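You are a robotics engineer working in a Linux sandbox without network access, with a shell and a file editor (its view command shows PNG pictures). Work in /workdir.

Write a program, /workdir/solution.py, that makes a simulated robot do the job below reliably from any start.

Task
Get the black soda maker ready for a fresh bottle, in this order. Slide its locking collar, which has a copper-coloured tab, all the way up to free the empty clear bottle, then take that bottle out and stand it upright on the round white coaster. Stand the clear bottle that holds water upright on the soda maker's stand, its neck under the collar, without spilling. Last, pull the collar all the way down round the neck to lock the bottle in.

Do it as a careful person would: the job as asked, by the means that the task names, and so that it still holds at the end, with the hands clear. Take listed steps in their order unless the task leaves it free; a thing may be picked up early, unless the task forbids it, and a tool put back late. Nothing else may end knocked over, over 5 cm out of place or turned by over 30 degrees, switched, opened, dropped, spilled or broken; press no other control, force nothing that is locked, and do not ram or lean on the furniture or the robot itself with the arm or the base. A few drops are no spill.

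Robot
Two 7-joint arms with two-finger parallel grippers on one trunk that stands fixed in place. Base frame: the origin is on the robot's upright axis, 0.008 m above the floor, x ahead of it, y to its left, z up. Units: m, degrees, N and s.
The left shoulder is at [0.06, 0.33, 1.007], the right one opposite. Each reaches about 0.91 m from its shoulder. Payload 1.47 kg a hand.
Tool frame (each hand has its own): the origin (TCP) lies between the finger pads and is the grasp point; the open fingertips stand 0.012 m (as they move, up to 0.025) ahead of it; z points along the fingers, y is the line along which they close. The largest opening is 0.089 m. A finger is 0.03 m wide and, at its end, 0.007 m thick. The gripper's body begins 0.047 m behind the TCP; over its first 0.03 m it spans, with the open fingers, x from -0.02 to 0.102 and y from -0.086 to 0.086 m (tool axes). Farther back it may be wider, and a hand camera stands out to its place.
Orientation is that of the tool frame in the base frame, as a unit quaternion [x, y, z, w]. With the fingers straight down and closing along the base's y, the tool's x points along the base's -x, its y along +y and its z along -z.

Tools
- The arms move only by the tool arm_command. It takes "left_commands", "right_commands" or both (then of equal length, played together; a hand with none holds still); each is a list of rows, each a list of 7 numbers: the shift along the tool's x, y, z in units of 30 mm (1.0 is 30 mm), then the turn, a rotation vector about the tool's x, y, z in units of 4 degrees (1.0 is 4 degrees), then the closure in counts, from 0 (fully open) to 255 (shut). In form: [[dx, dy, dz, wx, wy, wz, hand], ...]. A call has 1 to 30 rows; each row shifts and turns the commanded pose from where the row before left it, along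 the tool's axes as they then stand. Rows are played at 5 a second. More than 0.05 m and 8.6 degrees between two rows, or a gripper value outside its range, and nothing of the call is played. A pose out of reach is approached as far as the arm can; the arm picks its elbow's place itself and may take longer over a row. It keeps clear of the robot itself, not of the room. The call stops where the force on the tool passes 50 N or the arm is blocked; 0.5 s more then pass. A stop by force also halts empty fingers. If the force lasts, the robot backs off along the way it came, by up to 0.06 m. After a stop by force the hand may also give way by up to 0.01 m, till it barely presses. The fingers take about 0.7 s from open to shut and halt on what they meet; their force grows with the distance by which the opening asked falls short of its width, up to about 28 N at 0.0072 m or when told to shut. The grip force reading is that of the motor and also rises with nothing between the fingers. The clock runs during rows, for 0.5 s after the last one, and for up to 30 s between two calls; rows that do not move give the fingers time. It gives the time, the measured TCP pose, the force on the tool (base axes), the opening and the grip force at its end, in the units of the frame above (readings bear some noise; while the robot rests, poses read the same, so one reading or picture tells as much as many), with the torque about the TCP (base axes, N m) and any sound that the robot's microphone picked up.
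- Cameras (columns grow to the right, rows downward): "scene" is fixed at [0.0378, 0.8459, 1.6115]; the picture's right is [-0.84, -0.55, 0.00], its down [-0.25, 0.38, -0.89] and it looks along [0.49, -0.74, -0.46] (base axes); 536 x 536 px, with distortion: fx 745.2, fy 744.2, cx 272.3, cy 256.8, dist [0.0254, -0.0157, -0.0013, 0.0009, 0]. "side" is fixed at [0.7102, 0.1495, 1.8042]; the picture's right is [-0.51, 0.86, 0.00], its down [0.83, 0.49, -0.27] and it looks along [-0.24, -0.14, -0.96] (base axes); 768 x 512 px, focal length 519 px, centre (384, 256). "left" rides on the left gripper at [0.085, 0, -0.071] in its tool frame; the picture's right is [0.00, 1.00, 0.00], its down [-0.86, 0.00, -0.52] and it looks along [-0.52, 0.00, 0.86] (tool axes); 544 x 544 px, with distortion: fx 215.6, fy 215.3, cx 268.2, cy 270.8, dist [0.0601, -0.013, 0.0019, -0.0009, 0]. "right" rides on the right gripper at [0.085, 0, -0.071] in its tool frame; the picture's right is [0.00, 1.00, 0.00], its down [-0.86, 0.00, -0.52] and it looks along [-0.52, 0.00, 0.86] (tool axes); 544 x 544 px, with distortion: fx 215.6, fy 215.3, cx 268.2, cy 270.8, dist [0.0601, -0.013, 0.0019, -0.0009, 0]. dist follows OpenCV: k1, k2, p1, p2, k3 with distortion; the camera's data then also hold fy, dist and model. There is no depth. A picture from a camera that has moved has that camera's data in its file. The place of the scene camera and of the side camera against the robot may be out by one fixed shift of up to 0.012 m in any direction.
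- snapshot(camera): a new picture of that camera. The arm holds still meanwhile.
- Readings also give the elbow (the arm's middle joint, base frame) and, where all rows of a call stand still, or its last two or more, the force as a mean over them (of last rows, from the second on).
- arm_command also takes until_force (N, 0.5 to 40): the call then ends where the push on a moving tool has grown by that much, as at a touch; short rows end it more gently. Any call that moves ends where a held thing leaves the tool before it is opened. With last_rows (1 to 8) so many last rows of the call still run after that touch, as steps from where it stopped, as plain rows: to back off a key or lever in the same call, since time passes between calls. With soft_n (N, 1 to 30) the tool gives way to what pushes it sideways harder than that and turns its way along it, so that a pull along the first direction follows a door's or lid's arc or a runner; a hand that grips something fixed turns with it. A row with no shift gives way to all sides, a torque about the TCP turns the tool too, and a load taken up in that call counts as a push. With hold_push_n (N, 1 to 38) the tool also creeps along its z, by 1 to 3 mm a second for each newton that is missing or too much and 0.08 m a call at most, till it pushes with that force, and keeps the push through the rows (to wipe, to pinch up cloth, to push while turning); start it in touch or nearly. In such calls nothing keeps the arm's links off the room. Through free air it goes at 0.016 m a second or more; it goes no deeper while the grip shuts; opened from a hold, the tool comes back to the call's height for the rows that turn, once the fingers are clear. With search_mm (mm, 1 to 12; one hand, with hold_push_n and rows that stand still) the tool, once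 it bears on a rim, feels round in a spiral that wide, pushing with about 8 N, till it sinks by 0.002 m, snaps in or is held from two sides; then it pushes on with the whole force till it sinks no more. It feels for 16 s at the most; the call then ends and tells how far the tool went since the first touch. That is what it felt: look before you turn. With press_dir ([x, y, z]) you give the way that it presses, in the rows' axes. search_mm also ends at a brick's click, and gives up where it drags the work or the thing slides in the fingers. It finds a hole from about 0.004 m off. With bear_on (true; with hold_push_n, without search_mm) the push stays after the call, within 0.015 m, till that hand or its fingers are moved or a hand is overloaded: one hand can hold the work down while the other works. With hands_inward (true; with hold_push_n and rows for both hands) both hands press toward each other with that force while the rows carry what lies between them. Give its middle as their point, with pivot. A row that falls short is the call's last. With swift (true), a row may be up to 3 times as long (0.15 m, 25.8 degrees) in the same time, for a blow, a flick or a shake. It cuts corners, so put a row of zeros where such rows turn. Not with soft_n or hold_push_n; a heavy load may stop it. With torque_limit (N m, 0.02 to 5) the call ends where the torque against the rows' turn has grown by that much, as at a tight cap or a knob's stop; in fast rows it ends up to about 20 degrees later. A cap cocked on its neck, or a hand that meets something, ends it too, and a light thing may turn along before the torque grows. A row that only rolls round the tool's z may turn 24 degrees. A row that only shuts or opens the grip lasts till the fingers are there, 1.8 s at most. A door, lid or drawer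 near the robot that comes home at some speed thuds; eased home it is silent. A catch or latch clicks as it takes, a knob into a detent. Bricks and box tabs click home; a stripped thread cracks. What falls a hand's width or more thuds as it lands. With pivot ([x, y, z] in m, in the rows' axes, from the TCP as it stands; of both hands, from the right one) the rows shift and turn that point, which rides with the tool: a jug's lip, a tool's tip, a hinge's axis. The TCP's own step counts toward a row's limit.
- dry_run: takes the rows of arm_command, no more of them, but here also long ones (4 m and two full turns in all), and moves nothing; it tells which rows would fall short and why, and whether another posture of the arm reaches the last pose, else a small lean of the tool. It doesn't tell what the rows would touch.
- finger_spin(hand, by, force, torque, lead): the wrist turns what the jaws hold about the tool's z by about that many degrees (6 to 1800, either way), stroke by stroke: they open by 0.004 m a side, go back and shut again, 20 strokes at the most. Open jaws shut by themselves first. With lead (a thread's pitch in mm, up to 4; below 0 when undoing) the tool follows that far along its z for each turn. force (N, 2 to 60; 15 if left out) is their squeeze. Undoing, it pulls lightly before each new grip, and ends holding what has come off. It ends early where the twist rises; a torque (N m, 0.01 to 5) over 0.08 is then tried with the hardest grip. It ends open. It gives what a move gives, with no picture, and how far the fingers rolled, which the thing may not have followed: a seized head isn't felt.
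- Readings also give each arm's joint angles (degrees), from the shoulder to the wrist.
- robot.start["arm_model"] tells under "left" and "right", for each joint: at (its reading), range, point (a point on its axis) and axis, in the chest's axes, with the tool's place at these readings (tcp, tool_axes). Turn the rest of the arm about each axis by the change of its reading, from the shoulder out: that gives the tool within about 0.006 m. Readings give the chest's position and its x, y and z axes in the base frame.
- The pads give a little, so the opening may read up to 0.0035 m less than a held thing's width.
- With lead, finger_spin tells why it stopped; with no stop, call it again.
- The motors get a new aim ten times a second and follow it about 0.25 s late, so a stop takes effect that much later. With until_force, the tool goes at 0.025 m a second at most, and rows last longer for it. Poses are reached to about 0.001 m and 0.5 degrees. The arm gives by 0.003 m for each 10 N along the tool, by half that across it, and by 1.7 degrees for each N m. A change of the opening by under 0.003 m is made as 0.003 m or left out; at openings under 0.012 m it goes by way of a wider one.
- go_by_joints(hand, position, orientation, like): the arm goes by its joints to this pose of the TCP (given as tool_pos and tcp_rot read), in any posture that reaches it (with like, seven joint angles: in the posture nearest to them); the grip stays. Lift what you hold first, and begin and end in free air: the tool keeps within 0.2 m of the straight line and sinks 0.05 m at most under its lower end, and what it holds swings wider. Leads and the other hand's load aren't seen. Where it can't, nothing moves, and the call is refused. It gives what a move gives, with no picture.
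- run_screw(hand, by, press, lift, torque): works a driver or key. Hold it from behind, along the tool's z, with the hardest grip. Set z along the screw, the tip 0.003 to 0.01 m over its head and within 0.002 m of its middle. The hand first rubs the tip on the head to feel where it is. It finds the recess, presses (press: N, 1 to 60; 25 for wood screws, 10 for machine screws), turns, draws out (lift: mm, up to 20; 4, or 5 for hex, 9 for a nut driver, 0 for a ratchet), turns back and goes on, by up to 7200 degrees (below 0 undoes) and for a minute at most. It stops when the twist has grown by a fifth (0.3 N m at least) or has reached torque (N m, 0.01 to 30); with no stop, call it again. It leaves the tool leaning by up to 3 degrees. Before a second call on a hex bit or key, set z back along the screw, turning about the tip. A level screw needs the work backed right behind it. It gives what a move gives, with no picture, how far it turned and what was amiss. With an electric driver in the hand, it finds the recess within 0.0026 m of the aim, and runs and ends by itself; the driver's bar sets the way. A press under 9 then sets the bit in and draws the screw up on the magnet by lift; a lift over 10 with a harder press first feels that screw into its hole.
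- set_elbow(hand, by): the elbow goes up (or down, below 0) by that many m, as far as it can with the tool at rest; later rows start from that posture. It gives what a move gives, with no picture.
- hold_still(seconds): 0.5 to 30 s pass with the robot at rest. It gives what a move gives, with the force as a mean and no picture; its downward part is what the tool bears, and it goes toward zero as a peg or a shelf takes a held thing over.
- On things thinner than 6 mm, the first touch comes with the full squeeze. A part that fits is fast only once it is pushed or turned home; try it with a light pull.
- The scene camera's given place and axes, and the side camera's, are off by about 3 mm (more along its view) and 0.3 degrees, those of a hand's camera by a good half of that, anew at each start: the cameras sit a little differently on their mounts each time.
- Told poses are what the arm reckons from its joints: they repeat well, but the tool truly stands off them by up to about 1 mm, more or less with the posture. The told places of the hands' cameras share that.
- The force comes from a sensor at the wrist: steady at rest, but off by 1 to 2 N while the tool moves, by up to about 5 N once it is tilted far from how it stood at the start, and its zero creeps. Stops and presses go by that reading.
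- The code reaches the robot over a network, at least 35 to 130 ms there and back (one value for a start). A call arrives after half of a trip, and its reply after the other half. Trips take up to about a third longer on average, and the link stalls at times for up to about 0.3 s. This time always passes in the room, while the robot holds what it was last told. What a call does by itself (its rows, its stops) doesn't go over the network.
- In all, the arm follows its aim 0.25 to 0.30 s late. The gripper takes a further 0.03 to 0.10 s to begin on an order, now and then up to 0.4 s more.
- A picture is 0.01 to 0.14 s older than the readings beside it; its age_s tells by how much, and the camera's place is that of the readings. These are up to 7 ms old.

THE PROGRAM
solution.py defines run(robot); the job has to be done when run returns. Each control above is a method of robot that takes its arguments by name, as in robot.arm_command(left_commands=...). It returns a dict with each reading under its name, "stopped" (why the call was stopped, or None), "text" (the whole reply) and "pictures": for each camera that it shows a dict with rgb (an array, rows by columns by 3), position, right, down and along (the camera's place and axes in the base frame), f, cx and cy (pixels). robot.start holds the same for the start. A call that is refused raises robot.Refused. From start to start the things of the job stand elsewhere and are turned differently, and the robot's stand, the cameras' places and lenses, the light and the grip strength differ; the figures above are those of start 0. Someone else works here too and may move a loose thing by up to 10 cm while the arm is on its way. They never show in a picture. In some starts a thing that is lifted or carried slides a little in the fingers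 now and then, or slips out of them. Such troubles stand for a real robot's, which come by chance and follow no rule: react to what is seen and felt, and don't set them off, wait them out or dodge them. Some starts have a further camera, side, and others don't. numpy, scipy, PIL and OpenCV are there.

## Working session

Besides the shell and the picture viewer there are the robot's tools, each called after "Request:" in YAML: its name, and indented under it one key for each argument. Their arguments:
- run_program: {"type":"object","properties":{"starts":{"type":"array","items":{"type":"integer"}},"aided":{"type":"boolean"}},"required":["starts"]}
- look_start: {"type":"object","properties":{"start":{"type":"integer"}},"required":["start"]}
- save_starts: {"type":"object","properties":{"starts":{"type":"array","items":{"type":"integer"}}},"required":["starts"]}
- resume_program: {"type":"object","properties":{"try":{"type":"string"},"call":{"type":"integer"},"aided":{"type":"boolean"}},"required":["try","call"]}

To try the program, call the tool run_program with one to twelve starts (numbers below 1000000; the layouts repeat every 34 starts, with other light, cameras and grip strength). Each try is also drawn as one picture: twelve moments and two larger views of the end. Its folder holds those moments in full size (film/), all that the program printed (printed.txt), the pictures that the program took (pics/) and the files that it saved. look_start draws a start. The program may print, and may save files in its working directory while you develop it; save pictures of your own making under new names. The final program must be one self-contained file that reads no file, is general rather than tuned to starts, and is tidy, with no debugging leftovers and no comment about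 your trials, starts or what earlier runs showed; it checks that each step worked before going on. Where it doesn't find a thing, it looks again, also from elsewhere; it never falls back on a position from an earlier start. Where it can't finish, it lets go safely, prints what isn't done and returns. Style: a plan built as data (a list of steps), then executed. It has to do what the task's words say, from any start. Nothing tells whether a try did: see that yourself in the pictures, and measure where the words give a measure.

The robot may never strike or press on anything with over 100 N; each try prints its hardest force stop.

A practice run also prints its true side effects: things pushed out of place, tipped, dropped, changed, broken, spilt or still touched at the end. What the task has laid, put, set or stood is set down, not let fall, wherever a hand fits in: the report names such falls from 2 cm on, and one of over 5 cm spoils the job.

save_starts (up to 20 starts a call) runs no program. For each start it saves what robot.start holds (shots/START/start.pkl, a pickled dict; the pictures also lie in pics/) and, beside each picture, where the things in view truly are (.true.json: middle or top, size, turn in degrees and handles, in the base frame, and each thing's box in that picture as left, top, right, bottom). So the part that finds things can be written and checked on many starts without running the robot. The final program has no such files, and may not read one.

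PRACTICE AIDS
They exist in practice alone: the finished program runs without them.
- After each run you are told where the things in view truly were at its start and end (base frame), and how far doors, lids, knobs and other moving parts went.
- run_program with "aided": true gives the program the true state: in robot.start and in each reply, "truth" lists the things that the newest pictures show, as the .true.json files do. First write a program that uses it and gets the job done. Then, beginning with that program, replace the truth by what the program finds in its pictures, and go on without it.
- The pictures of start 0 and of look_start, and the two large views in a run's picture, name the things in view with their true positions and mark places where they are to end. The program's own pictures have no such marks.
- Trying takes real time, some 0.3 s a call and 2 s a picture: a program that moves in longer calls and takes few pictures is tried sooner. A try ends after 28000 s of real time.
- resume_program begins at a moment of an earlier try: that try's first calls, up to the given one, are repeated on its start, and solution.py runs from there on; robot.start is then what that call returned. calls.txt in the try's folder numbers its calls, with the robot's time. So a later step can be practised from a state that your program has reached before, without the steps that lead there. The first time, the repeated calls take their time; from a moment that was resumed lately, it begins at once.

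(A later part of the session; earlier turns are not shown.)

Request:
run_program:
  starts: [117,119,120,121,122,123,124,125,126]
  aided: true

```text
start 117: the program ran to its end; ended at 222 s after 155 calls; force stops 0; side effects: none; picture: runs/013_start117/film.png
truly, at the start (base frame, m): soda maker sealing collar middle [0.75, -0.037, 1.029], slid to 0.0358 (shut 0.0, open 0.036); soda bottle middle [0.756, -0.037, 0.903], turned 0.0 degrees; blank coaster middle [0.626, -0.121, 0.763], turned 92.0 degrees; soda bottle middle [0.639, 0.115, 0.883], turned -86.0 degrees; soda maker stand top [0.756, -0.037, 0.78], turned -90.0 degrees; soda maker gas button middle [0.798, -0.038, 1.186], slid to -0.0 (shut 0.0, open 0.005)
truly, at the end (base frame, m): soda maker sealing collar middle [0.75, -0.037, 1.029], slid to 0.0356 (shut 0.0, open 0.036); soda bottle middle [0.624, -0.12, 0.889], turned 0.0 degrees; blank coaster middle [0.626, -0.121, 0.763], turned 92.0 degrees; soda bottle middle [0.758, -0.039, 0.903], turned -96.0 degrees; soda maker stand top [0.756, -0.037, 0.78], turned -90.0 degrees; vitamin bottle cap middle [0.599, 0.344, 0.898], turned -83.0 degrees; lipstick cap middle [0.547, 0.284, 0.812], turned -89.0 degrees; toner bottle lid middle [0.664, 0.464, 0.926], turned to -0.0 degrees (shut 0.0, open 130.0); vitamin bottle middle [0.599, 0.344, 0.83], turned -83.0 degrees; lipstick middle [0.547, 0.284, 0.793], turned -89.0 degrees; face cream jar lid middle [0.575, 0.414, 0.808], turned -98.0 degrees; micellar water bottle lid middle [0.769, 0.358, 0.946], turned to -0.0 degrees (shut 0.0, open 130.0); face cream jar middle [0.575, 0.414, 0.785], turned -98.0 degrees; mouthwash bottle cap middle [0.77, 0.453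, 0.993], turned -90.0 degrees; toner bottle middle [0.665, 0.464, 0.841], turned -98.0 degrees
truly, parts that move: soda maker sealing collar slides from 0 (shut) to 36 (open) mm: 35.8 at the start, -0 to 35.8 on the way, 35.6 at the end; soda maker gas button slides from 0 (shut) to 5 (open) mm: -0 at the start, -0 to -0 on the way, -0 at the end; blush compact lid turns from 0 (shut) to 120 (open) degrees: -0 at the start, -0 to -0 on the way, -0 at the end; micellar water bottle lid turns from 0 (shut) to 130 (open) degrees: -0 at the start, -0 to -0 on the way, -0 at the end; toner bottle lid turns from 0 (shut) to 130 (open) degrees: -0 at the start, -0 to -0 on the way, -0 at the end
Setback: the empty bottle slid in the fingers.
Done: the

start 119: the program ran to its end; ended at 180 s after 130 calls; force stops 0; side effects: none; picture: runs/013_start119/film.png
truly, at the start (base frame, m): soda maker sealing collar middle [0.746, -0.111, 1.033], slid to 0.0358 (shut 0.0, open 0.036); soda bottle middle [0.752, -0.112, 0.906], turned -5.0 degrees; blank coaster middle [0.604, -0.172, 0.767], turned -43.0 degrees; soda bottle middle [0.722, 0.035, 0.886], turned -94.0 degrees; soda maker stand top [0.752, -0.112, 0.784], turned -95.0 degrees
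truly, at the end (base frame, m): soda maker sealing collar middle [0.746, -0.111, 1.033], slid to 0.0355 (shut 0.0, open 0.036); soda bottle middle [0.606, -0.171, 0.892], turned -5.0 degrees; blank coaster middle [0.604, -0.172, 0.767], turned -43.0 degrees; soda bottle middle [0.755, -0.112, 0.907], turned -124.0 degrees; soda maker stand top [0.752, -0.112, 0.784], turned -95.0 degrees; vitamin bottle cap middle [0.628, 0.281, 0.901], turned -88.0 degrees; lipstick cap middle [0.57, 0.226, 0.815], turned -94.0 degrees; lipstick middle [0.57, 0.226, 0.797], turned -94.0 degrees; vitamin bottle middle [0.628, 0.281, 0.833], turned -88.0 degrees; face cream jar lid middle [0.609, 0.353, 0.811], turned -103.0 degrees; soda maker gas button middle [0.794, -0.116, 1.189], slid to -0.0 (shut 0.0, open 0.005); toner bottle lid middle [0.702, 0.395, 0.93], turned to -0.0 degrees (shut 0.0, open 130.0)
truly, parts that move: soda maker sealing collar slides from 0 (shut) to 36 (open) mm: 35.8 at the start, -0 to 35.8 on the way, 35.5 at the end; toner bottle lid turns from 0 (shut) to 130 (open) degrees: -0 at the start, -0 to -0 on the way, -0 at the end; soda maker gas button slides from 0 (shut) to 5 (open) mm: -0 at the start, -0 to -0 on the way, -0 at the end; blush compact lid turns from 0 (shut) to 120 (open) degrees: -0 at the start, -0 to -0 on the way, -0 at the end; micellar water bottle lid turns from 0 (shut) to 130 (open) degrees: -0 at the start, -0 to -0 on the way, -0 at the end
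Done: the

start 120: the program ran to its end; ended at 193 s after 142 calls; force stops 0; side effects: none; picture: runs/013_start120/film.png
truly, at the start (base frame, m): soda maker sealing collar middle [0.721, -0.096, 1.036], slid to 0.0358 (shut 0.0, open 0.036); soda bottle middle [0.727, -0.096, 0.909], turned -4.0 degrees; blank coaster middle [0.55, -0.218, 0.77], turned 137.0 degrees; soda bottle middle [0.551, 0.106, 0.889], turned 149.0 degrees; soda maker stand top [0.727, -0.096, 0.787], turned -94.0 degrees
truly, at the end (base frame, m): soda maker sealing collar middle [0.721, -0.096, 1.036], slid to 0.0358 (shut 0.0, open 0.036); soda bottle middle [0.55, -0.22, 0.895], turned -29.0 degrees; blank coaster middle [0.55, -0.218, 0.77], turned 137.0 degrees; soda bottle middle [0.729, -0.096, 0.909], turned 139.0 degrees; soda maker stand top [0.727, -0.096, 0.787], turned -94.0 degrees; vitamin bottle cap middle [0.593, 0.294, 0.904], turned -86.0 degrees; lipstick cap middle [0.537, 0.237, 0.818], turned -93.0 degrees; lipstick middle [0.537, 0.237, 0.8], turned -93.0 degrees; vitamin bottle middle [0.593, 0.294, 0.836], turned -86.0 degrees; toner bottle lid middle [0.665, 0.409, 0.933], turned to -0.0 degrees (shut 0.0, open 130.0); soda maker gas button middle [0.769, -0.099, 1.192], slid to -0.0 (shut 0.0, open 0.005); face cream jar lid middle [0.573, 0.365, 0.814], turned -102.0 degrees
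truly, parts that move: soda maker sealing collar slides from 0 (shut) to 36 (open) mm: 35.8 at the start, -0 to 35.8 on the way, 35.8 at the end; soda maker gas button slides from 0 (shut) to 5 (open) mm: -0 at the start, -0 to -0 on the way, -0 at the end; toner bottle lid turns from 0 (shut) to 130 (open) degrees: -0 at the start, -0 to -0 on the way, -0 at the end; blush compact lid turns from 0 (shut) to 120 (open) degrees: -0 at the start, -0 to -0 on the way, -0 at the end; micellar water bottle lid turns from 0 (shut) to 130 (open) degrees: -0 at the start, -0 to -0 on the way, -0 at the end
Done: the

start 121: the program ran to its end; ended at 279 s after 205 calls; force stops 0; side effects: none; picture: runs/013_start121/film.png
truly, at the start (base frame, m): soda maker sealing collar middle [0.719, -0.085, 1.032], slid to 0.0358 (shut 0.0, open 0.036); soda bottle middle [0.725, -0.086, 0.905], turned -5.0 degrees; blank coaster middle [0.557, -0.234, 0.765], turned -26.0 degrees; soda bottle middle [0.585, -0.081, 0.885], turned -96.0 degrees; soda maker stand top [0.725, -0.086, 0.782], turned -95.0 degrees; soda maker gas button middle [0.767, -0.09, 1.188], slid to -0.0 (shut 0.0, open 0.005)
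truly, at the end (base frame, m): soda maker sealing collar middle [0.719, -0.085, 1.032], slid to 0.0358 (shut 0.0, open 0.036); soda bottle middle [0.556, -0.234, 0.891], turned -30.0 degrees; blank coaster middle [0.557, -0.234, 0.765], turned -26.0 degrees; soda bottle middle [0.727, -0.085, 0.905], turned -86.0 degrees; soda maker stand top [0.725, -0.086, 0.782], turned -95.0 degrees; vitamin bottle cap middle [0.601, 0.307, 0.9], turned -88.0 degrees; lipstick cap middle [0.543, 0.252, 0.814], turned -94.0 degrees; lipstick middle [0.543, 0.252, 0.795], turned -94.0 degrees; vitamin bottle middle [0.601, 0.307, 0.832], turned -88.0 degrees; soda maker gas button middle [0.767, -0.09, 1.188], slid to -0.0 (shut 0.0, open 0.005); toner bottle lid middle [0.675, 0.421, 0.929], turned to -0.0 degrees (shut 0.0, open 130.0); face cream jar lid middle [0.582, 0.379, 0.81], turned -103.0 degrees
truly, parts that move: soda maker sealing collar slides from 0 (shut) to 36 (open) mm: 35.8 at the start, -0 to 35.8 on the way, 35.8 at the end; soda maker gas button slides from 0 (shut) to 5 (open) mm: -0 at the start, -0 to -0 on the way, -0 at the end; toner bottle lid turns from 0 (shut) to 130 (open) degrees: -0 at the start, -0 to -0 on the way, -0 at the end; blush compact lid turns from 0 (shut) to 120 (open) degrees: -0 at the start, -0 to -0 on the way, -0 at the end; micellar water bottle lid turns from 0 (shut) to 130 (open) degrees: -0 at the start, -0 to -0 on the way, -0 at the end
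Setback: stopped in row 4 (right hand): the force on the tool changed by as much as was as
Done: the

start 122: the program ran to its end; ended at 194 s after 137 calls; force stops 0; side effects: none; picture: runs/013_start122/film.png
truly, at the start (base frame, m): soda maker sealing collar middle [0.749, -0.03, 1.033], slid to 0.0358 (shut 0.0, open 0.036); soda bottle middle [0.755, -0.03, 0.906], turned 2.0 degrees; blank coaster middle [0.571, -0.138, 0.767], turned 44.0 degrees; soda bottle middle [0.705, 0.131, 0.886], turned -48.0 degrees; soda maker stand top [0.755, -0.03, 0.784], turned -88.0 degrees
truly, at the end (base frame, m): soda maker sealing collar middle [0.749, -0.03, 1.033], slid to 0.0358 (shut 0.0, open 0.036); soda bottle middle [0.568, -0.137, 0.892], turned 2.0 degrees; blank coaster middle [0.571, -0.138, 0.767], turned 44.0 degrees; soda bottle middle [0.757, -0.03, 0.906], turned -53.0 degrees; soda maker stand top [0.755, -0.03, 0.784], turned -88.0 degrees; vitamin bottle cap middle [0.581, 0.344, 0.901], turned -80.0 degrees; lipstick cap middle [0.532, 0.282, 0.815], turned -87.0 degrees; lipstick middle [0.532, 0.282, 0.797], turned -87.0 degrees; vitamin bottle middle [0.581, 0.344, 0.833], turned -80.0 degrees; toner bottle lid middle [0.641, 0.466, 0.93], turned to -0.0 degrees (shut 0.0, open 130.0); face cream jar lid middle [0.554, 0.413, 0.811], turned -96.0 degrees
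truly, parts that move: soda maker sealing collar slides from 0 (shut) to 36 (open) mm: 35.8 at the start, -0 to 35.8 on the way, 35.8 at the end; toner bottle lid turns from 0 (shut) to 130 (open) degrees: -0 at the start, -0 to -0 on the way, -0 at the end; soda maker gas button slides from 0 (shut) to 5 (open) mm: -0 at the start, -0 to -0 on the way, -0 at the end; blush compact lid turns from 0 (shut) to 120 (open) degrees: -0 at the start, -0 to -0 on the way, -0 at the end; micellar water bottle lid turns from 0 (shut) to 130 (open) degrees: -0 at the start, -0 to -0 on the way, -0 at the end
Done: the

start 123: the program ran to its end; ended at 195 s after 137 calls; force stops 0; side effects: none; picture: runs/013_start123/film.png
truly, at the start (base frame, m): soda maker sealing collar middle [0.756, 0.028, 1.043], slid to 0.0358 (shut 0.0, open 0.036); soda bottle middle [0.762, 0.028, 0.917], turned 3.0 degrees; blank coaster middle [0.653, -0.127, 0.777], turned 88.0 degrees; soda bottle middle [0.72, 0.21, 0.897], turned 133.0 degrees; soda maker stand top [0.762, 0.028, 0.794], turned -87.0 degrees
truly, at the end (base frame, m): soda maker sealing collar middle [0.756, 0.028, 1.044], slid to 0.0356 (shut 0.0, open 0.036); soda bottle middle [0.652, -0.13, 0.903], turned -26.0 degrees; blank coaster middle [0.653, -0.127, 0.777], turned 88.0 degrees; soda bottle middle [0.764, 0.029, 0.917], turned 128.0 degrees; soda maker stand top [0.762, 0.028, 0.794], turned -87.0 degrees; vitamin bottle cap middle [0.581, 0.399, 0.912], turned -79.0 degrees; lipstick cap middle [0.533, 0.336, 0.826], turned -86.0 degrees; lipstick middle [0.533, 0.336, 0.807], turned -86.0 degrees; vitamin bottle middle [0.581, 0.399, 0.844], turned -79.0 degrees;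 earbud case middle [0.548, 0.101, 0.785], turned -79.0 degrees
truly, parts that move: soda maker sealing collar slides from 0 (shut) to 36 (open) mm: 35.8 at the start, -0 to 35.8 on the way, 35.6 at the end; soda maker gas button slides from 0 (shut) to 5 (open) mm: -0 at the start, -0 to -0 on the way, -0 at the end; blush compact lid turns from 0 (shut) to 120 (open) degrees: -0 at the start, -0 to -0 on the way, -0 at the end; micellar water bottle lid turns from 0 (shut) to 130 (open) degrees: -0 at the start, -0 to -0 on the way, -0 at the end
Done: the

start 124: the program ran to its end; ended at 224 s after 164 calls; force stops 0; side effects: none; picture: runs/013_start124/film.png
truly, at the start (base frame, m): soda maker sealing collar middle [0.758, -0.056, 1.035], slid to 0.0358 (shut 0.0, open 0.036); soda bottle middle [0.764, -0.056, 0.908], turned 1.0 degrees; blank coaster middle [0.631, -0.227, 0.769], turned 68.0 degrees; soda bottle middle [0.67, 0.181, 0.888], turned -138.0 degrees; soda maker stand top [0.764, -0.056, 0.786], turned -89.0 degrees
truly, at the end (base frame, m): soda maker sealing collar middle [0.758, -0.056, 1.035], slid to 0.0358 (shut 0.0, open 0.036); soda bottle middle [0.634, -0.228, 0.894], turned -15.0 degrees; blank coaster middle [0.631, -0.227, 0.769], turned 68.0 degrees; soda bottle middle [0.765, -0.057, 0.908], turned -148.0 degrees; soda maker stand top [0.764, -0.056, 0.786], turned -89.0 degrees; vitamin bottle cap middle [0.598, 0.321, 0.903], turned -81.0 degrees; lipstick cap middle [0.547, 0.26, 0.817], turned -88.0 degrees; lipstick middle [0.547, 0.26, 0.799], turned -88.0 degrees; vitamin bottle middle [0.598, 0.321, 0.835], turned -81.0 degrees; toner bottle lid middle [0.66, 0.443, 0.932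], turned to -0.0 degrees (shut 0.0, open 130.0); face cream jar lid middle [0.571, 0.391, 0.813], turned -97.0 degrees
truly, parts that move: soda maker sealing collar slides from 0 (shut) to 36 (open) mm: 35.8 at the start, -0 to 35.8 on the way, 35.8 at the end; toner bottle lid turns from 0 (shut) to 130 (open) degrees: -0 at the start, -0 to -0 on the way, -0 at the end; soda maker gas button slides from 0 (shut) to 5 (open) mm: -0 at the start, -0 to -0 on the way, -0 at the end; blush compact lid turns from 0 (shut) to 120 (open) degrees: -0 at the start, -0 to -0 on the way, -0 at the end; micellar water bottle lid turns from 0 (shut) to 130 (open) degrees: -0 at the start, -0 to -0 on the way, -0 at the end
Setback: the empty bottle slid in the fingers.
Done: the

start 125: the program ran to its end; ended at 203 s after 138 calls; force stops 0; side effects: none; picture: runs/013_start125/film.png
truly, at the start (base frame, m): soda maker sealing collar middle [0.785, -0.027, 1.046], slid to 0.0358 (shut 0.0, open 0.036); soda bottle middle [0.791, -0.027, 0.919], turned 3.0 degrees; blank coaster middle [0.672, -0.167, 0.78], turned -80.0 degrees; soda bottle middle [0.745, 0.165, 0.899], turned 62.0 degrees; soda maker stand top [0.791, -0.027, 0.797], turned -87.0 degrees
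truly, at the end (base frame, m): soda maker sealing collar middle [0.785, -0.027, 1.046], slid to 0.0358 (shut 0.0, open 0.036); soda bottle middle [0.673, -0.17, 0.905], turned -23.0 degrees; blank coaster middle [0.672, -0.167, 0.78], turned -80.0 degrees; soda bottle middle [0.792, -0.026, 0.919], turned 52.0 degrees; soda maker stand top [0.791, -0.027, 0.797], turned -87.0 degrees; vitamin bottle cap middle [0.614, 0.346, 0.914], turned -80.0 degrees; lipstick cap middle [0.565, 0.283, 0.828], turned -86.0 degrees; lipstick middle [0.565, 0.283, 0.81], turned -86.0 degrees; vitamin bottle middle [0.614, 0.346, 0.846], turned -80.0 degrees; face cream jar lid middle [0.586, 0.414, 0.824], turned -95.0 degrees
truly, parts that move: soda maker sealing collar slides from 0 (shut) to 36 (open) mm: 35.8 at the start, -0 to 35.8 on the way, 35.8 at the end; soda maker gas button slides from 0 (shut) to 5 (open) mm: -0 at the start, -0 to -0 on the way, -0 at the end; blush compact lid turns from 0 (shut) to 120 (open) degrees: -0 at the start, -0 to -0 on the way, -0 at the end; micellar water bottle lid turns from 0 (shut) to 130 (open) degrees: -0 at the start, -0 to -0 on the way, -0 at the end
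Done: the

start 126: the program ran to its end; ended at 196 s after 138 calls; force stops 0; side effects: none; picture: runs/013_start126/film.png
truly, at the start (base frame, m): soda maker sealing collar middle [0.777, -0.151, 1.03], slid to 0.0358 (shut 0.0, open 0.036); soda bottle middle [0.783, -0.151, 0.904], turned 1.0 degrees; blank coaster middle [0.668, -0.171, 0.764], turned 85.0 degrees; soda bottle middle [0.729, 0.148, 0.884], turned -94.0 degrees; soda maker stand top [0.783, -0.151, 0.781], turned -89.0 degrees; vitamin bottle cap middle [0.618, 0.227, 0.899], turned -82.0 degrees
truly, at the end (base frame, m): soda maker sealing collar middle [0.777, -0.151, 1.03], slid to 0.0358 (shut 0.0, open 0.036); soda bottle middle [0.667, -0.174, 0.89], turned 6.0 degrees; blank coaster middle [0.668, -0.171, 0.764], turned 85.0 degrees; soda bottle middle [0.783, -0.153, 0.904], turned -114.0 degrees; soda maker stand top [0.783, -0.151, 0.781], turned -89.0 degrees; vitamin bottle cap middle [0.618, 0.227, 0.899], turned -82.0 degrees; toner bottle lid middle [0.681, 0.348, 0.927], turned to -0.0 degrees (shut 0.0, open 130.0); face cream jar lid middle [0.592, 0.297, 0.809], turned -97.0 degrees; lipstick cap middle [0.567, 0.167, 0.813], turned -88.0 degrees; vitamin bottle middle [0.618, 0.227, 0.831], turned -82.0 degrees; night cream jar lid middle [0.59, 0.517, 0.854], turned -82.0 degrees; face cream jar middle [0.592, 0.297, 0.786], turned -97.0 degrees; mouthwash bottle cap middle [0.787, 0.339, 0.994], turned -89.0 degrees; toner bottle middle [0.682, 0.348, 0.842], turned -96.0 degrees; lipstick middle [0.567, 0.167, 0.794], turned -88.0 degrees; dental floss middle [0.571, 0.387, 0.767], turned -85.0 degrees
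truly, parts that move: soda maker sealing collar slides from 0 (shut) to 36 (open) mm: 35.8 at the start, -0 to 35.8 on the way, 35.8 at the end; toner bottle lid turns from 0 (shut) to 130 (open) degrees: -0 at the start, -0 to -0 on the way, -0 at the end; soda maker gas button slides from 0 (shut) to 5 (open) mm: -0 at the start, -0 to -0 on the way, -0 at the end; blush compact lid turns from 0 (shut) to 120 (open) degrees: -0 at the start, -0 to -0 on the way, -0 at the end; micellar water bottle lid turns from 0 (shut) to 130 (open) degrees: -0 at the start, -0 to -0 on the way, -0 at the end
Done: the
```

```bash
cd /workdir && ls && wc -l src/*.py && cat dev/build.sh && cat src/a_head.py src/d_hand.py
```

```text
__pycache__
dev
pics
runs
shots
solution.py
src
start0
summ.py
summ2.py
v
   88 src/a_head.py
  209 src/b_vision.py
  134 src/b_wfind.py
  204 src/c_plan.py
  127 src/d_hand.py
  457 src/e_job.py
 1219 total
#!/bin/bash
cd /workdir; cat src/*.py > solution.py; [ "$1" = debug ] && cat dev/debug_tail.py >> solution.py; python3 -m py_compile solution.py; wc -l solution.py
"""Swap the bottle in a soda maker: collar up, empty bottle onto the coaster, water bottle in, collar down.

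Things are found by fitting their outlines to the edges in the pictures. The hands work level, camera
underneath: shut fingers push the collar's tab, and the bottles are carried by their necks.
The steps are listed in PLAN, at the end. Units are m, degrees and N.
"""
from collections import namedtuple
from contextlib import suppress
from functools import cached_property
from itertools import combinations, product

import cv2
import numpy as np
from scipy.spatial import ConvexHull, cKDTree
from scipy.spatial.transform import Rotation

UP = np.array([0.0, 0.0, 1.0])
EMPTY, FULL, COASTER = "empty bottle", "water bottle", "coaster"

# A bottle and the coaster, measured from the middle of their feet.
BODY_RADIUS, NECK_RADIUS = 0.0403, 0.020
CUP_TOP, WATER_LEVEL, BODY_TOP, NECK_FOOT, BOTTLE_TOP = 0.026, 0.1175, 0.160, 0.225, 0.245
COASTER_RADIUS, COASTER_HEIGHT = 0.048, 0.006

# The soda maker, measured from the middle of its stand: x into the machine, y to the left, z up.
STAND_HEIGHT, HEAD_TOP = 0.020, 0.396
TAB_BOTTOM, TAB_TOP = 0.2405, 0.2515        # with the collar down
COLLAR_TRAVEL = 0.036

# The hand.
FINGER_HALF_WIDTH, FINGERTIP_AHEAD = 0.015, 0.025
WIDE, AJAR, SHUT = 0.089, 0.064, 0.0        # openings: at rest, for coming near, for pushing and gripping


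class Setback(Exception):
    """A step did not go as meant; it may be tried again after a fresh look."""


def heading(yaw):
    """Level unit vector(s) for yaw angle(s)."""
    angle = np.radians(yaw)
    return np.stack([np.cos(angle), np.sin(angle), np.zeros_like(angle)], -1)


def wrapped(angle):
    return (angle + 180.0) % 360.0 - 180.0


def at_height(point, height):
    return np.array([point[0], point[1], height])


def level_distance(a, b):
    return np.linalg.norm((np.asarray(a) - b)[..., :2], axis=-1)


def nearest(points, others):
    """For each point, the level distance to the nearest of the others."""
    return np.minimum(cKDTree(np.reshape(others, (-1, 3))[:, :2]).query(np.asarray(points)[..., :2])[0], 1.0)


def grid(reach, step):
    """Level shifts that cover a square."""
    count = int(np.ceil(reach / step - 0.5))
    return step * np.array([(x, y, 0) for x, y in product(range(-count, count + 1), repeat=2)])


class Place:
    """A thing's position and yaw, and the lift of its sliding parts.

    The soda maker's position is the middle of its stand's top, its yaw the one at which a hand faces it.
    """

    def __init__(self, position, yaw=0.0, lift=0.0):
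        self.position, self.yaw, self.lift = np.array(position, float), yaw, lift
        self.axes = np.array([heading(yaw), heading(yaw + 90.0), UP])

    def changed(self, by):
        """The place after a change of (x, y, z, yaw, lift)."""
        return Place(self.position + by[:3], self.yaw + by[3], self.lift + by[4])

    def to_base(self, points):
        return self.position + np.asarray(points) @ self.axes

    def to_local(self, points):
        return (np.asarray(points) - self.position) @ self.axes.T


# ---------------------------------------------------------------- moving a hand

FAST, CARRYING, GENTLE, CREEPING = 0.15, 0.05, 0.025, 0.01      # mean speeds, m/s


class Hand:
    """One arm with its gripper."""

    def __init__(self, robot, readings, side):
        self.robot, self.readings, self.side = robot, readings, side
        self.stance = Stance(side, 1 if readings[side + "_joint angles"][6] < 0 else -1)
        self.aim = self.rotation        # as commanded: the rows of a command run along these axes
        self.opening = WIDE
        self.resting = False
        self.way_out = []               # the poses that lead from the work into free air

    @property
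    def position(self):
        return np.array(self.readings[self.side + "_tool_pos"])

    @property
    def rotation(self):
        return Rotation.from_quat(self.readings[self.side + "_tcp_rot"])

    @property
    def width(self):
        return self.readings[self.side + "_grip_width"]

    @property
    def pose(self):
        x, y, z = self.aim.apply(UP)
        return Pose(self.position, np.degrees(np.arctan2(y, x)), np.degrees(np.arctan2(-z, np.hypot(x, y))))

    def view(self, reply=None):
        """The hand camera's picture in the latest reply, or a new one."""
        view = View((reply or self.robot.snapshot(camera=self.side))["pictures"][self.side])
        view.blank_hand(self.position, self.rotation, self.width)
        return view

    def load(self):
        """The downward force on the hand at rest."""
        self.readings.update(self.robot.hold_still(seconds=0.5))
        return -self.readings[self.side + "_force"][2]

    def row(self, step=np.zeros(6)):
        return np.ravel(step).tolist() + [round(255 * (1.0 - self.opening / WIDE))]

    def rows(self, poses, speed=None):
        """Rows that ease from each pose to the next; without a speed, one long row for each."""
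        position, rotation = self.position, self.aim
        rows = []
        for pose in poses:
            shift, turn = pose.position - position, (orientation(pose) * rotation.inv()).as_rotvec()
            count = int(5 * max(np.linalg.norm(shift), 0.31 * np.linalg.norm(turn)) / speed) + 1 if speed else 1
            time = np.linspace(0.0, 1.0, count + 1)
            for part in np.diff(time * time * (3 - 2 * time) if speed and speed > GENTLE else time):
                rows.append(self.row(rotation.inv().apply([part * shift / 0.03, part * np.degrees(turn) / 4.0])))
                rotation = Rotation.from_rotvec(part * turn) * rotation
            position = pose.position
        return rows

    def can_follow(self, poses):
        return "fall short" not in self.robot.dry_run(**{self.side + "_commands": self.rows(poses)})["text"]

    def play(self, rows, **guards):
        """Returns why the rows were stopped, or None."""
        for first in range(0, len(rows), 30):
            commands = {self.side + "_commands": rows[first:first + 30]}
            self.readings.update(self.robot.arm_command(**commands, **guards))
            if self.readings["stopped"]:
                self.aim = self.rotation
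                break
        return self.readings["stopped"]

    def move(self, pose, speed, **guards):
        """A move that may meet something. Returns why it was stopped, or None."""
        rows = self.rows([pose], speed)
        self.aim, self.resting = orientation(pose), False
        return self.play(rows, **guards)

    def go(self, pose, speed, **guards):
        """A move that nothing should stop. Further ones make up for what is missing, as after a press."""
        for _ in range(4):
            if stopped := self.move(pose, speed, **guards):
                raise Setback(stopped)
            if np.linalg.norm(self.position - pose.position) < 0.008:
                return
        raise Setback(f"the {self.side} hand fell short of its aim")

    def enter(self, pose, speed, **guards):
        """Go on into the work, and note the way back."""
        self.way_out.insert(0, self.pose)
        self.go(pose, speed, **guards)

    def step_back(self):
        self.go(self.way_out.pop(0), CARRYING if self.way_out else FAST)

    def look_back(self):
        """Leave the work by the way out, and return the views from there."""
        views = []
        while self.way_out:
            self.step_back()
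            self.set_opening(AJAR)
            views.append(self.view())
        return views

    def set_opening(self, opening):
        if opening != self.opening:
            self.opening = opening
            self.play([self.row()] * 3)

    def rest(self, stance=None):
        """Leave the work, go to the rest pose and take up the stance there."""
        while self.way_out:
            self.step_back()
        self.opening = WIDE
        if not self.resting and (stopped := self.move(rest_pose(self.stance), FAST)):
            raise Setback(stopped)
        if not self.resting or stance not in (None, self.stance):
            stance = stance or self.stance
            pose = rest_pose(stance)
            self.readings.update(self.robot.go_by_joints(
                hand=self.side, position=pose.position.tolist(), orientation=orientation(pose).as_quat().tolist(),
                like=rest_joints(stance)))
            self.stance, self.aim, self.resting = stance, orientation(pose), True
```

```bash
cd /workdir && cat src/e_job.py
```

```text
# ---------------------------------------------------------------- keeping track of the things

LOOKOUTS = [(-20.0, -12.0), (20.0, 12.0)]       # turns (yaw, pitch) from the rest pose, for looking again
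PLAIN = {EMPTY: 0.25, FULL: 0.22, COASTER: 0.3}     # the agreement from which a thing counts as plainly seen
MOVED = 0.015                                   # a thing that is seen this far from its last place was moved


class Scene:
    """Where the things are, as last seen."""

    def __init__(self, robot, start_views):
        self.robot, self.start_views = robot, start_views
        self.shifts = {name: None for name in ("scene", "side") if name in robot.start["pictures"]}
        self.machine = None
        self.feet = {}
        self.clutter = self.tall_clutter = None
        self.collar = 0             # 1 or -1 once the collar has been felt and seen at its upper or lower stop
        self.in_place = set()       # the bottles that a close look has shown at their goals

    @property
    def stand(self):
        return self.machine.position

    def on_table(self, point):
        return at_height(point, self.stand[2] - STAND_HEIGHT)

    def goal(self, name):
        return self.stand if name == FULL else self.on_table(self.feet[COASTER]) + COASTER_HEIGHT * UP

    def ground(self, point):
        """The foot of a bottle that stands at or under this point."""
        for top in (self.goal(FULL), self.goal(EMPTY)):
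            if level_distance(point, top) < COASTER_RADIUS:
                return at_height(point, top[2])
        return self.on_table(point)

    def neck(self, point):
        return self.ground(point) + GRIP_HEIGHT * UP

    def fixed_views(self):
        views = []
        for name in self.shifts:
            views.append(View(self.robot.snapshot(camera=name)["pictures"][name]))
            if self.machine:
                if self.shifts[name] is None:
                    self.shifts[name] = camera_shift(self.machine, views[-1])
                views[-1].eye += self.shifts[name]
        return views

    def note_machine(self, place):
        """The stand's height stays as it was first seen or last felt."""
        if place is None:
            raise Setback("the soda maker was not found")
        self.machine = Place(at_height(place.position, (self.machine or place).position[2]), place.yaw, place.lift)

    def raise_stand(self, by):
        """Correct the stand's height by what a touch has told."""
        self.machine = self.machine.changed([0.0, 0.0, by, 0.0, 0.0])
        self.shifts = dict.fromkeys(self.shifts)

    def see_machine(self, views):
        self.note_machine(find_machine_again(self.machine, views))

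    def see(self, name, views):
        """Find the coaster or a bottle around its last place, or faintly at it. Returns whether it has moved."""
        last = self.feet.get(name, self.stand)
        areas = [(self.on_table(last), 0.16 if name in self.feet else 0.5)]
        others = [foot for other, foot in self.feet.items() if COASTER not in (name, other) and other != name]
        if name != COASTER:
            areas += [(top, 0.04) for top in (self.goal(FULL), self.goal(EMPTY)) if level_distance(top, last) < 0.16]

        def allowed(feet):
            ahead = self.machine.to_local(feet)[:, 0]
            return (-0.33 < ahead) & (ahead < 0.13) & (nearest(feet, others) > 1.8 * BODY_RADIUS)

        foot = find_standing(SHAPES[name], views, areas, allowed, PLAIN[name])
        if foot is None and name in self.feet:
            spot = self.on_table(last) if name == COASTER else self.ground(last)
            foot = find_standing(SHAPES[name], views, [(spot, 0.006)], allowed, 0.65 * PLAIN[name])
        if foot is None:
            raise Setback(f"the {name} was not found")
        moved = level_distance(foot, last) > MOVED
        covered = name == COASTER and level_distance(foot, self.feet[EMPTY]) < 0.1      # that blurs its outline
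        if moved or not covered:
            self.feet[name] = foot
        return moved

    def see_all(self, hand_views):
        """Find everything, and forget what no longer holds."""
        again = self.machine and find_machine_again(self.machine, hand_views)
        views = hand_views if self.machine else hand_views + self.start_views
        self.note_machine(again or find_machine(machine_guesses(views + self.fixed_views()), views))
        views = hand_views + self.fixed_views()
        self.feet.setdefault(EMPTY, self.stand)
        for name in (COASTER, FULL, EMPTY):
            self.see(name, views)
        self.clutter, self.tall_clutter = (points[nearest(points, list(self.feet.values())) > COASTER_RADIUS + 0.015]
                                           for points in find_clutter(views, self.machine))
        self.in_place = {name for name in self.in_place if level_distance(self.feet[name], self.goal(name)) < MOVED}
        if abs(self.machine.lift - COLLAR_TRAVEL * (self.collar > 0)) > 0.006:
            self.collar = 0

    def gap_to_work(self, points):
        """How far points are from the ground that a hand needs to free the empty bottle and take it to the coaster."""
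        ends = self.machine.to_base([-0.25, 0.0, 0.0]), self.feet[COASTER]
        return nearest(points, np.vstack([np.linspace(self.stand, end, 20) for end in ends]))

    def is_bare(self, point):
        """Whether a bottle can be stood on the table here."""
        gaps = nearest(point, self.clutter), nearest(point, [self.stand, self.feet[COASTER]]) - 0.08
        return min(gaps) > BODY_RADIUS + 0.02

    def free_spots(self):
        """Bare places of the table beside the machine, roomiest first."""
        spots = self.machine.to_base([*product(np.arange(-0.12, -0.03, 0.02), np.arange(-0.26, 0.27, 0.02), [0.0])])
        room = np.minimum(nearest(spots, self.clutter), self.gap_to_work(spots) - 0.09)
        return [self.on_table(spots[index]) for index in np.argsort(-room) if room[index] > BODY_RADIUS + 0.02]


# ---------------------------------------------------------------- holding a bottle

CARRY_CLEARANCE = 0.0055        # of a carried bottle over the stand; the raised collar leaves the fingers little more
LEG = 0.04                      # how far a bottle is carried between two looks at it
TOUCH_DOWN = {EMPTY: 3.0, FULL: 7.0}        # the change of force by which a bottle is felt to stand


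class Grip:
    """A hand's hold on a bottle's neck, watched by the fingers' width and the hand's camera."""

    def __init__(self, hand, scene, name):
        self.hand, self.scene, self.name = hand, scene, name
        self.height = scene.stand[2] + GRIP_HEIGHT + CARRY_CLEARANCE
        self.first_stand = scene.stand
        self.views = []
        self.sightings = []     # the bottle's offsets from its proper place in the fingers: ahead, left, up
        self.trail = []         # the poses that lead back to where the bottle stood

    @property
    def holds(self):
        return abs(self.hand.width - 2 * NECK_RADIUS) < 0.006

    @property
    def proper_place(self):
        yaw = self.hand.pose.yaw
        return Place(pose_at(self.hand.position, yaw, -GRIP_AHEAD, -GRIP_HEIGHT).position, yaw)

    @property
    def has_slid(self):
        """Along the camera's line of sight to the neck, ahead and up, a picture tells this less well."""
        ahead, _, up = self.sightings[-1] - self.sightings[0]
        return max(abs(up - ahead), abs(ahead) / 2) > 0.8 * CARRY_CLEARANCE

    def watch(self):
        if not self.holds:
            raise Setback(f"the {self.name} is not in the fingers")
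        self.scene.feet[self.name] = self.proper_place.position
        self.views = self.views[-2:] + [self.hand.view()]
        foot = find_held(self.views[-1], self.proper_place.position)
        if foot is None:
            raise Setback(f"the {self.name} does not sit properly in the fingers")
        self.sightings.append(self.proper_place.to_local(foot))

    def lift(self):
        self.hand.set_opening(SHUT)
        self.watch()
        self.hand.go(raised(self.hand.pose, self.height - self.hand.pose.position[2]), GENTLE)
        self.watch()
        self.check_snug()

    def shift(self, pose):
        self.hand.go(pose, GENTLE, until_force=5)
        self.watch()

    def check_snug(self):
        """What lies behind the clear bottle can feign a slide, so a second look is taken from the pose before."""
        if self.has_slid and self.trail:
            self.shift(self.trail.pop())
        if self.has_slid:
            raise Setback(f"the {self.name} slid in the fingers")

    def bring(self, point, yaw, snugly=False):
        """Carry the bottle over the point.

        snugly: only as long as it doesn't slide, and steering by the soda maker in the same pictures as the bottle,
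        so that the camera's own error drops out.
        """
        hand, scene = self.hand, self.scene
        for legs in range(int(level_distance(point, self.proper_place.position) / LEG) + 1, 0, -1):
            if snugly:
                self.check_snug()
                if level_distance(self.proper_place.position, scene.stand) < 0.13:
                    scene.see_machine(self.views)
            offset = np.median(self.sightings, 0) * (1.0 if snugly else [0.6, 0.0, 0.0])
            neck = Place(point + scene.stand - self.first_stand, yaw).to_base(-offset)
            self.trail.append(hand.pose)
            self.shift(between(hand.pose, pose_at(at_height(neck, self.height), yaw, GRIP_AHEAD), legs + 1)[1])

    def turn_back(self):
        """Carry the bottle back till there is bare table under it, or its old place."""
        while self.trail and self.holds and not self.scene.is_bare(self.proper_place.position):
            self.hand.go(self.trail.pop(), GENTLE, until_force=12)

    def set_down(self):
        """Lower the bottle till it is felt to stand, and let go."""
        hand, scene = self.hand, self.scene
        neck = scene.neck(self.proper_place.position)
        low = raised(hand.pose, neck[2] - 0.012 - hand.pose.position[2])
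        for extra in (0.0, 3.0):
            if self.holds and hand.position[2] > neck[2] + 0.003:
                hand.move(low, CREEPING, until_force=TOUCH_DOWN[self.name] + extra)
        hand.set_opening(AJAR)
        hand.way_out = neck_visit(scene.machine, neck, hand.pose.yaw)[1::-1]


# ---------------------------------------------------------------- the steps

STEADYING_FORCES = (22.0, 16.0)
# Pushes at the tab, upward and downward, till its stop is felt: (aim past the stop, force). The arm gives a lot.
PUSHES = {1: [(-0.005, 38.0), (0.016, 8.0), (0.026, 20.0), (0.034, 30.0)],
          -1: [(-0.012, 20.0), (0.028, 24.0), (0.036, 34.0)]}
TOLERANCES = {EMPTY: 0.011, FULL: 0.0045}       # of a bottle's place on the coaster, and under the collar


class Job:
    """The robot at work."""

    def __init__(self, robot):
        readings = dict(robot.start)
        self.hands = {side: Hand(robot, readings, side) for side in SHOULDERS}
        self.scene = Scene(robot, [hand.view(robot.start) for hand in self.hands.values()])
        self.tolerances = dict(TOLERANCES)

    def other(self, hand):
        return next(other for other in self.hands.values() if other is not hand)

    def room(self, bottles):
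        stances = [hand.stance for hand in self.hands.values()]
        return Room(self.scene.machine, bottles, self.scene.clutter, self.scene.tall_clutter, stances)

    def hand_for(self, stance, poses):
        """The hand of this stance, made ready, if it can follow the poses."""
        hand = self.hands[stance.side]
        hand.rest(stance)
        return hand if hand.can_follow(poses) else None

    def withdraw(self):
        """Both hands out of the work, the higher one first."""
        for hand in sorted(self.hands.values(), key=lambda hand: -hand.position[2]):
            hand.rest()

    def search(self, hands, see):
        """Have see() find something in the views of resting hands; where it doesn't, look again from elsewhere."""
        views = [hand.view() for hand in hands]
        for turn, tilt in LOOKOUTS:
            try:
                return see(views)
            except Setback:
                views = views[-len(hands):]
            for hand in hands:
                pose = rest_pose(hand.stance)
                hand.move(Pose(pose.position + 0.05 * UP, pose.yaw + turn, pose.pitch + tilt), FAST)
                views.append(hand.view())
                hand.rest()
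        return see(views)

    def survey(self):
        self.withdraw()
        self.search(self.hands.values(), self.scene.see_all)

    # The collar

    def steady_machine(self, hand, room):
        """Bear down on the machine's head: a stiff collar would lift the whole machine."""
        machine = self.scene.machine
        options = [(stance, top_visit(machine, yaw, pitch)) for pitch in (25.0, 12.0)
                   for stance, yaw in room.visit_ways(top_visit(machine, room.yaws, pitch)[:2]) if stance.side == hand.side]
        away, over, touch = next((poses for stance, poses in options if self.hand_for(stance, poses)), [None] * 3)
        if not away:
            raise Setback("no hand can reach the soda maker's top to steady it")
        hand.opening = SHUT
        hand.go(away, FAST)
        hand.enter(over, CARRYING)
        hand.way_out.insert(0, over)
        stopped = hand.move(raised(touch, -0.016), CREEPING, until_force=3)
        higher = hand.position[2] - touch.position[2]
        if not stopped or abs(higher) > 0.010:
            raise Setback("the soda maker's top was not felt")
        self.scene.raise_stand(higher)
        before = hand.load()
        for force in STEADYING_FORCES:
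            down = hand.rotation.inv().apply(-UP).tolist()
            hand.play([hand.row()] * 10, hold_push_n=force, bear_on=True, press_dir=down)
            if before - hand.load() > force / 2:
                return

    def push_to_stop(self, hand, end, direction):
        """Push the tab till the collar is felt at its stop. Returns how far past the expected height that was."""
        for past, force in PUSHES[direction]:
            stopped = hand.move(raised(end, past * direction), CREEPING, until_force=force)
            beyond = (hand.position[2] - end.position[2]) * direction
            if stopped and past > 0 and beyond > (-0.003 if direction > 0 else -0.002):
                break
        return beyond

    def slide_collar(self, direction):
        scene = self.scene
        room = self.room([scene.feet[name] for name in (EMPTY, FULL) if level_distance(scene.feet[name], scene.stand) > 0.05])
        for stance, yaw in room.visit_ways(tab_visit(scene.machine, direction, room.yaws)):
            if hand := self.hand_for(stance, tab_visit(scene.machine, direction, yaw)):
                break
        else:
            raise Setback("no hand can reach the collar's tab")
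        hand.opening = AJAR
        hand.go(tab_visit(scene.machine, direction, yaw)[0], FAST)
        views = [hand.view()]
        scene.see_machine(views)
        hand.enter(tab_visit(scene.machine, direction, yaw)[1], FAST)
        views.append(hand.view())
        scene.see_machine(views)
        if direction < 0:
            self.check_in_place(FULL, views, 0.002)
        hand.set_opening(SHUT)
        if direction > 0:
            self.steady_machine(self.other(hand), room)
        look, _, start, end, back = tab_visit(scene.machine, direction, yaw)
        hand.enter(start, GENTLE, until_force=4)
        beyond = self.push_to_stop(hand, end, direction)
        hand.way_out = [raised(end, (beyond - 0.006) * direction), raised(back, beyond * direction), look]
        hand.step_back()
        self.other(hand).rest()
        scene.see_machine(hand.look_back())
        if beyond < -0.004 or (COLLAR_TRAVEL * (direction > 0) - scene.machine.lift) * direction > 0.0025:
            scene.in_place.discard(FULL)
            raise Setback("the collar did not go all the way")
        scene.collar = direction
        if direction > 0 and beyond < 0.006:
            scene.raise_stand(beyond / 2)

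    # The bottles

    def check_in_place(self, name, views, allowance=0.0):
        scene = self.scene
        scene.in_place.discard(name)
        if name == FULL:
            scene.see_machine(views)
        else:
            scene.see(COASTER, views)
        scene.see(name, views)
        if level_distance(scene.feet[name], scene.goal(name)) > self.tolerances[name] + allowance:
            self.tolerances[name] += 0.001      # what stays after several tries is the camera's error
            raise Setback(f"the {name} stands off its place")
        scene.in_place.add(name)

    def reach_around(self, hand, name, yaw):
        """Come up to a bottle, looking on the way, till its neck is between the fingers."""
        scene, views = self.scene, []
        hand.opening = AJAR
        for stage, go in enumerate((hand.go, hand.enter)):
            go(neck_visit(scene.machine, scene.neck(scene.feet[name]), yaw)[stage], FAST)
            views.append(hand.view())
            if scene.see(name, views[-1:]):
                raise Setback(f"the {name} is no longer where it was")
        scene.see(name, views)
        hand.enter(pose_at(scene.neck(scene.feet[name]), yaw, GRIP_AHEAD), GENTLE, until_force=4)
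        foot = find_held(hand.view(), scene.feet[name])
        if foot is None or level_distance(foot, scene.feet[name]) > 0.010:
            raise Setback(f"the {name} is not between the fingers")

    def follow_coaster(self, grip, room):
        """Make sure that the coaster is still under the bottle, or go after it."""
        scene, hand = self.scene, grip.hand
        for _ in range(3):
            if not self.search([self.other(hand)], lambda views: scene.see(COASTER, views + scene.fixed_views())):
                return
            end = scene.neck(scene.goal(EMPTY))
            ways = room.carry_ways(scene.neck(scene.feet[EMPTY]), end, (hand.stance, hand.pose.yaw))
            if not ways:
                break
            _, _, via, last = ways[0]
            grip.bring(via.position, via.yaw)
            grip.bring(end, last)
        raise Setback("the coaster is no longer where it was")

    def carry(self, name, goal):
        """Move a bottle to the goal. Returns the hand's views of it there."""
        scene = self.scene
        room = self.room([scene.feet[FULL if name == EMPTY else EMPTY]])
        start, end = scene.neck(scene.feet[name]), scene.neck(goal)
        for stance, first, via, last in room.carry_ways(start, end):
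            way = neck_visit(scene.machine, start, first) + [via] + neck_visit(scene.machine, end, last)[::-1]
            if hand := self.hand_for(stance, way):
                break
        else:
            raise Setback(f"no hand can carry the {name} to its place")
        under_collar = level_distance(goal, scene.stand) < MOVED
        self.reach_around(hand, name, first)
        grip = Grip(hand, scene, name)
        try:
            grip.lift()
            grip.bring(via.position, via.yaw, snugly=under_collar)
            grip.bring(end, last, snugly=under_collar)
            if name == EMPTY:
                self.follow_coaster(grip, room)
        except Setback:
            grip.turn_back()
            raise
        finally:
            grip.set_down()
        return hand.look_back()

    def set_aside(self, name):
        spots = self.scene.free_spots()
        room, start = self.room([self.scene.feet[EMPTY]]), self.scene.neck(self.scene.feet[name])
        spot = next((spot for spot in spots[:12] if room.carry_ways(start, self.scene.neck(spot))), None)
        if spot is None:
            raise Setback(f"there is no room to set the {name} aside")
        self.carry(name, spot)

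    def put_in_place(self, name):
        self.check_in_place(name, self.carry(name, self.scene.goal(name)))


# ---------------------------------------------------------------- the plan

Step = namedtuple("Step", "words action argument is_done")
PLAN = [
    Step("clear the way to the soda maker", Job.set_aside, FULL,
         lambda scene: EMPTY in scene.in_place or scene.gap_to_work(scene.feet[FULL]) > 0.115),
    Step("slide the collar all the way up", Job.slide_collar, 1,
         lambda scene: FULL in scene.in_place or scene.collar == 1),
    Step("stand the empty bottle on the coaster", Job.put_in_place, EMPTY,
         lambda scene: EMPTY in scene.in_place),
    Step("stand the water bottle under the collar", Job.put_in_place, FULL,
         lambda scene: FULL in scene.in_place),
    Step("pull the collar all the way down round its neck", Job.slide_collar, -1,
         lambda scene: FULL in scene.in_place and scene.collar == -1)]
MOST_ROUNDS = 16


def run(robot):
    """Look the work over and do the first step that isn't done, till none is left."""
    job, pending = Job(robot), PLAN
    for _ in range(MOST_ROUNDS):
        try:
            job.survey()
            pending = [step for step in PLAN if not step.is_done(job.scene)]
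            if not pending:
                print("Done: the water bottle is locked in, and the empty one stands on the coaster.")
                return
            print(f"Next: {pending[0].words}.")
            pending[0].action(job, pending[0].argument)
            pending = pending[1:]
        except (Setback, robot.Refused) as setback:
            print(f"Setback: {setback}.")
    with suppress(Setback, robot.Refused):
        job.withdraw()
    print(f"Not done: {'; '.join(step.words for step in pending) or 'the last look over the work'}.")
```

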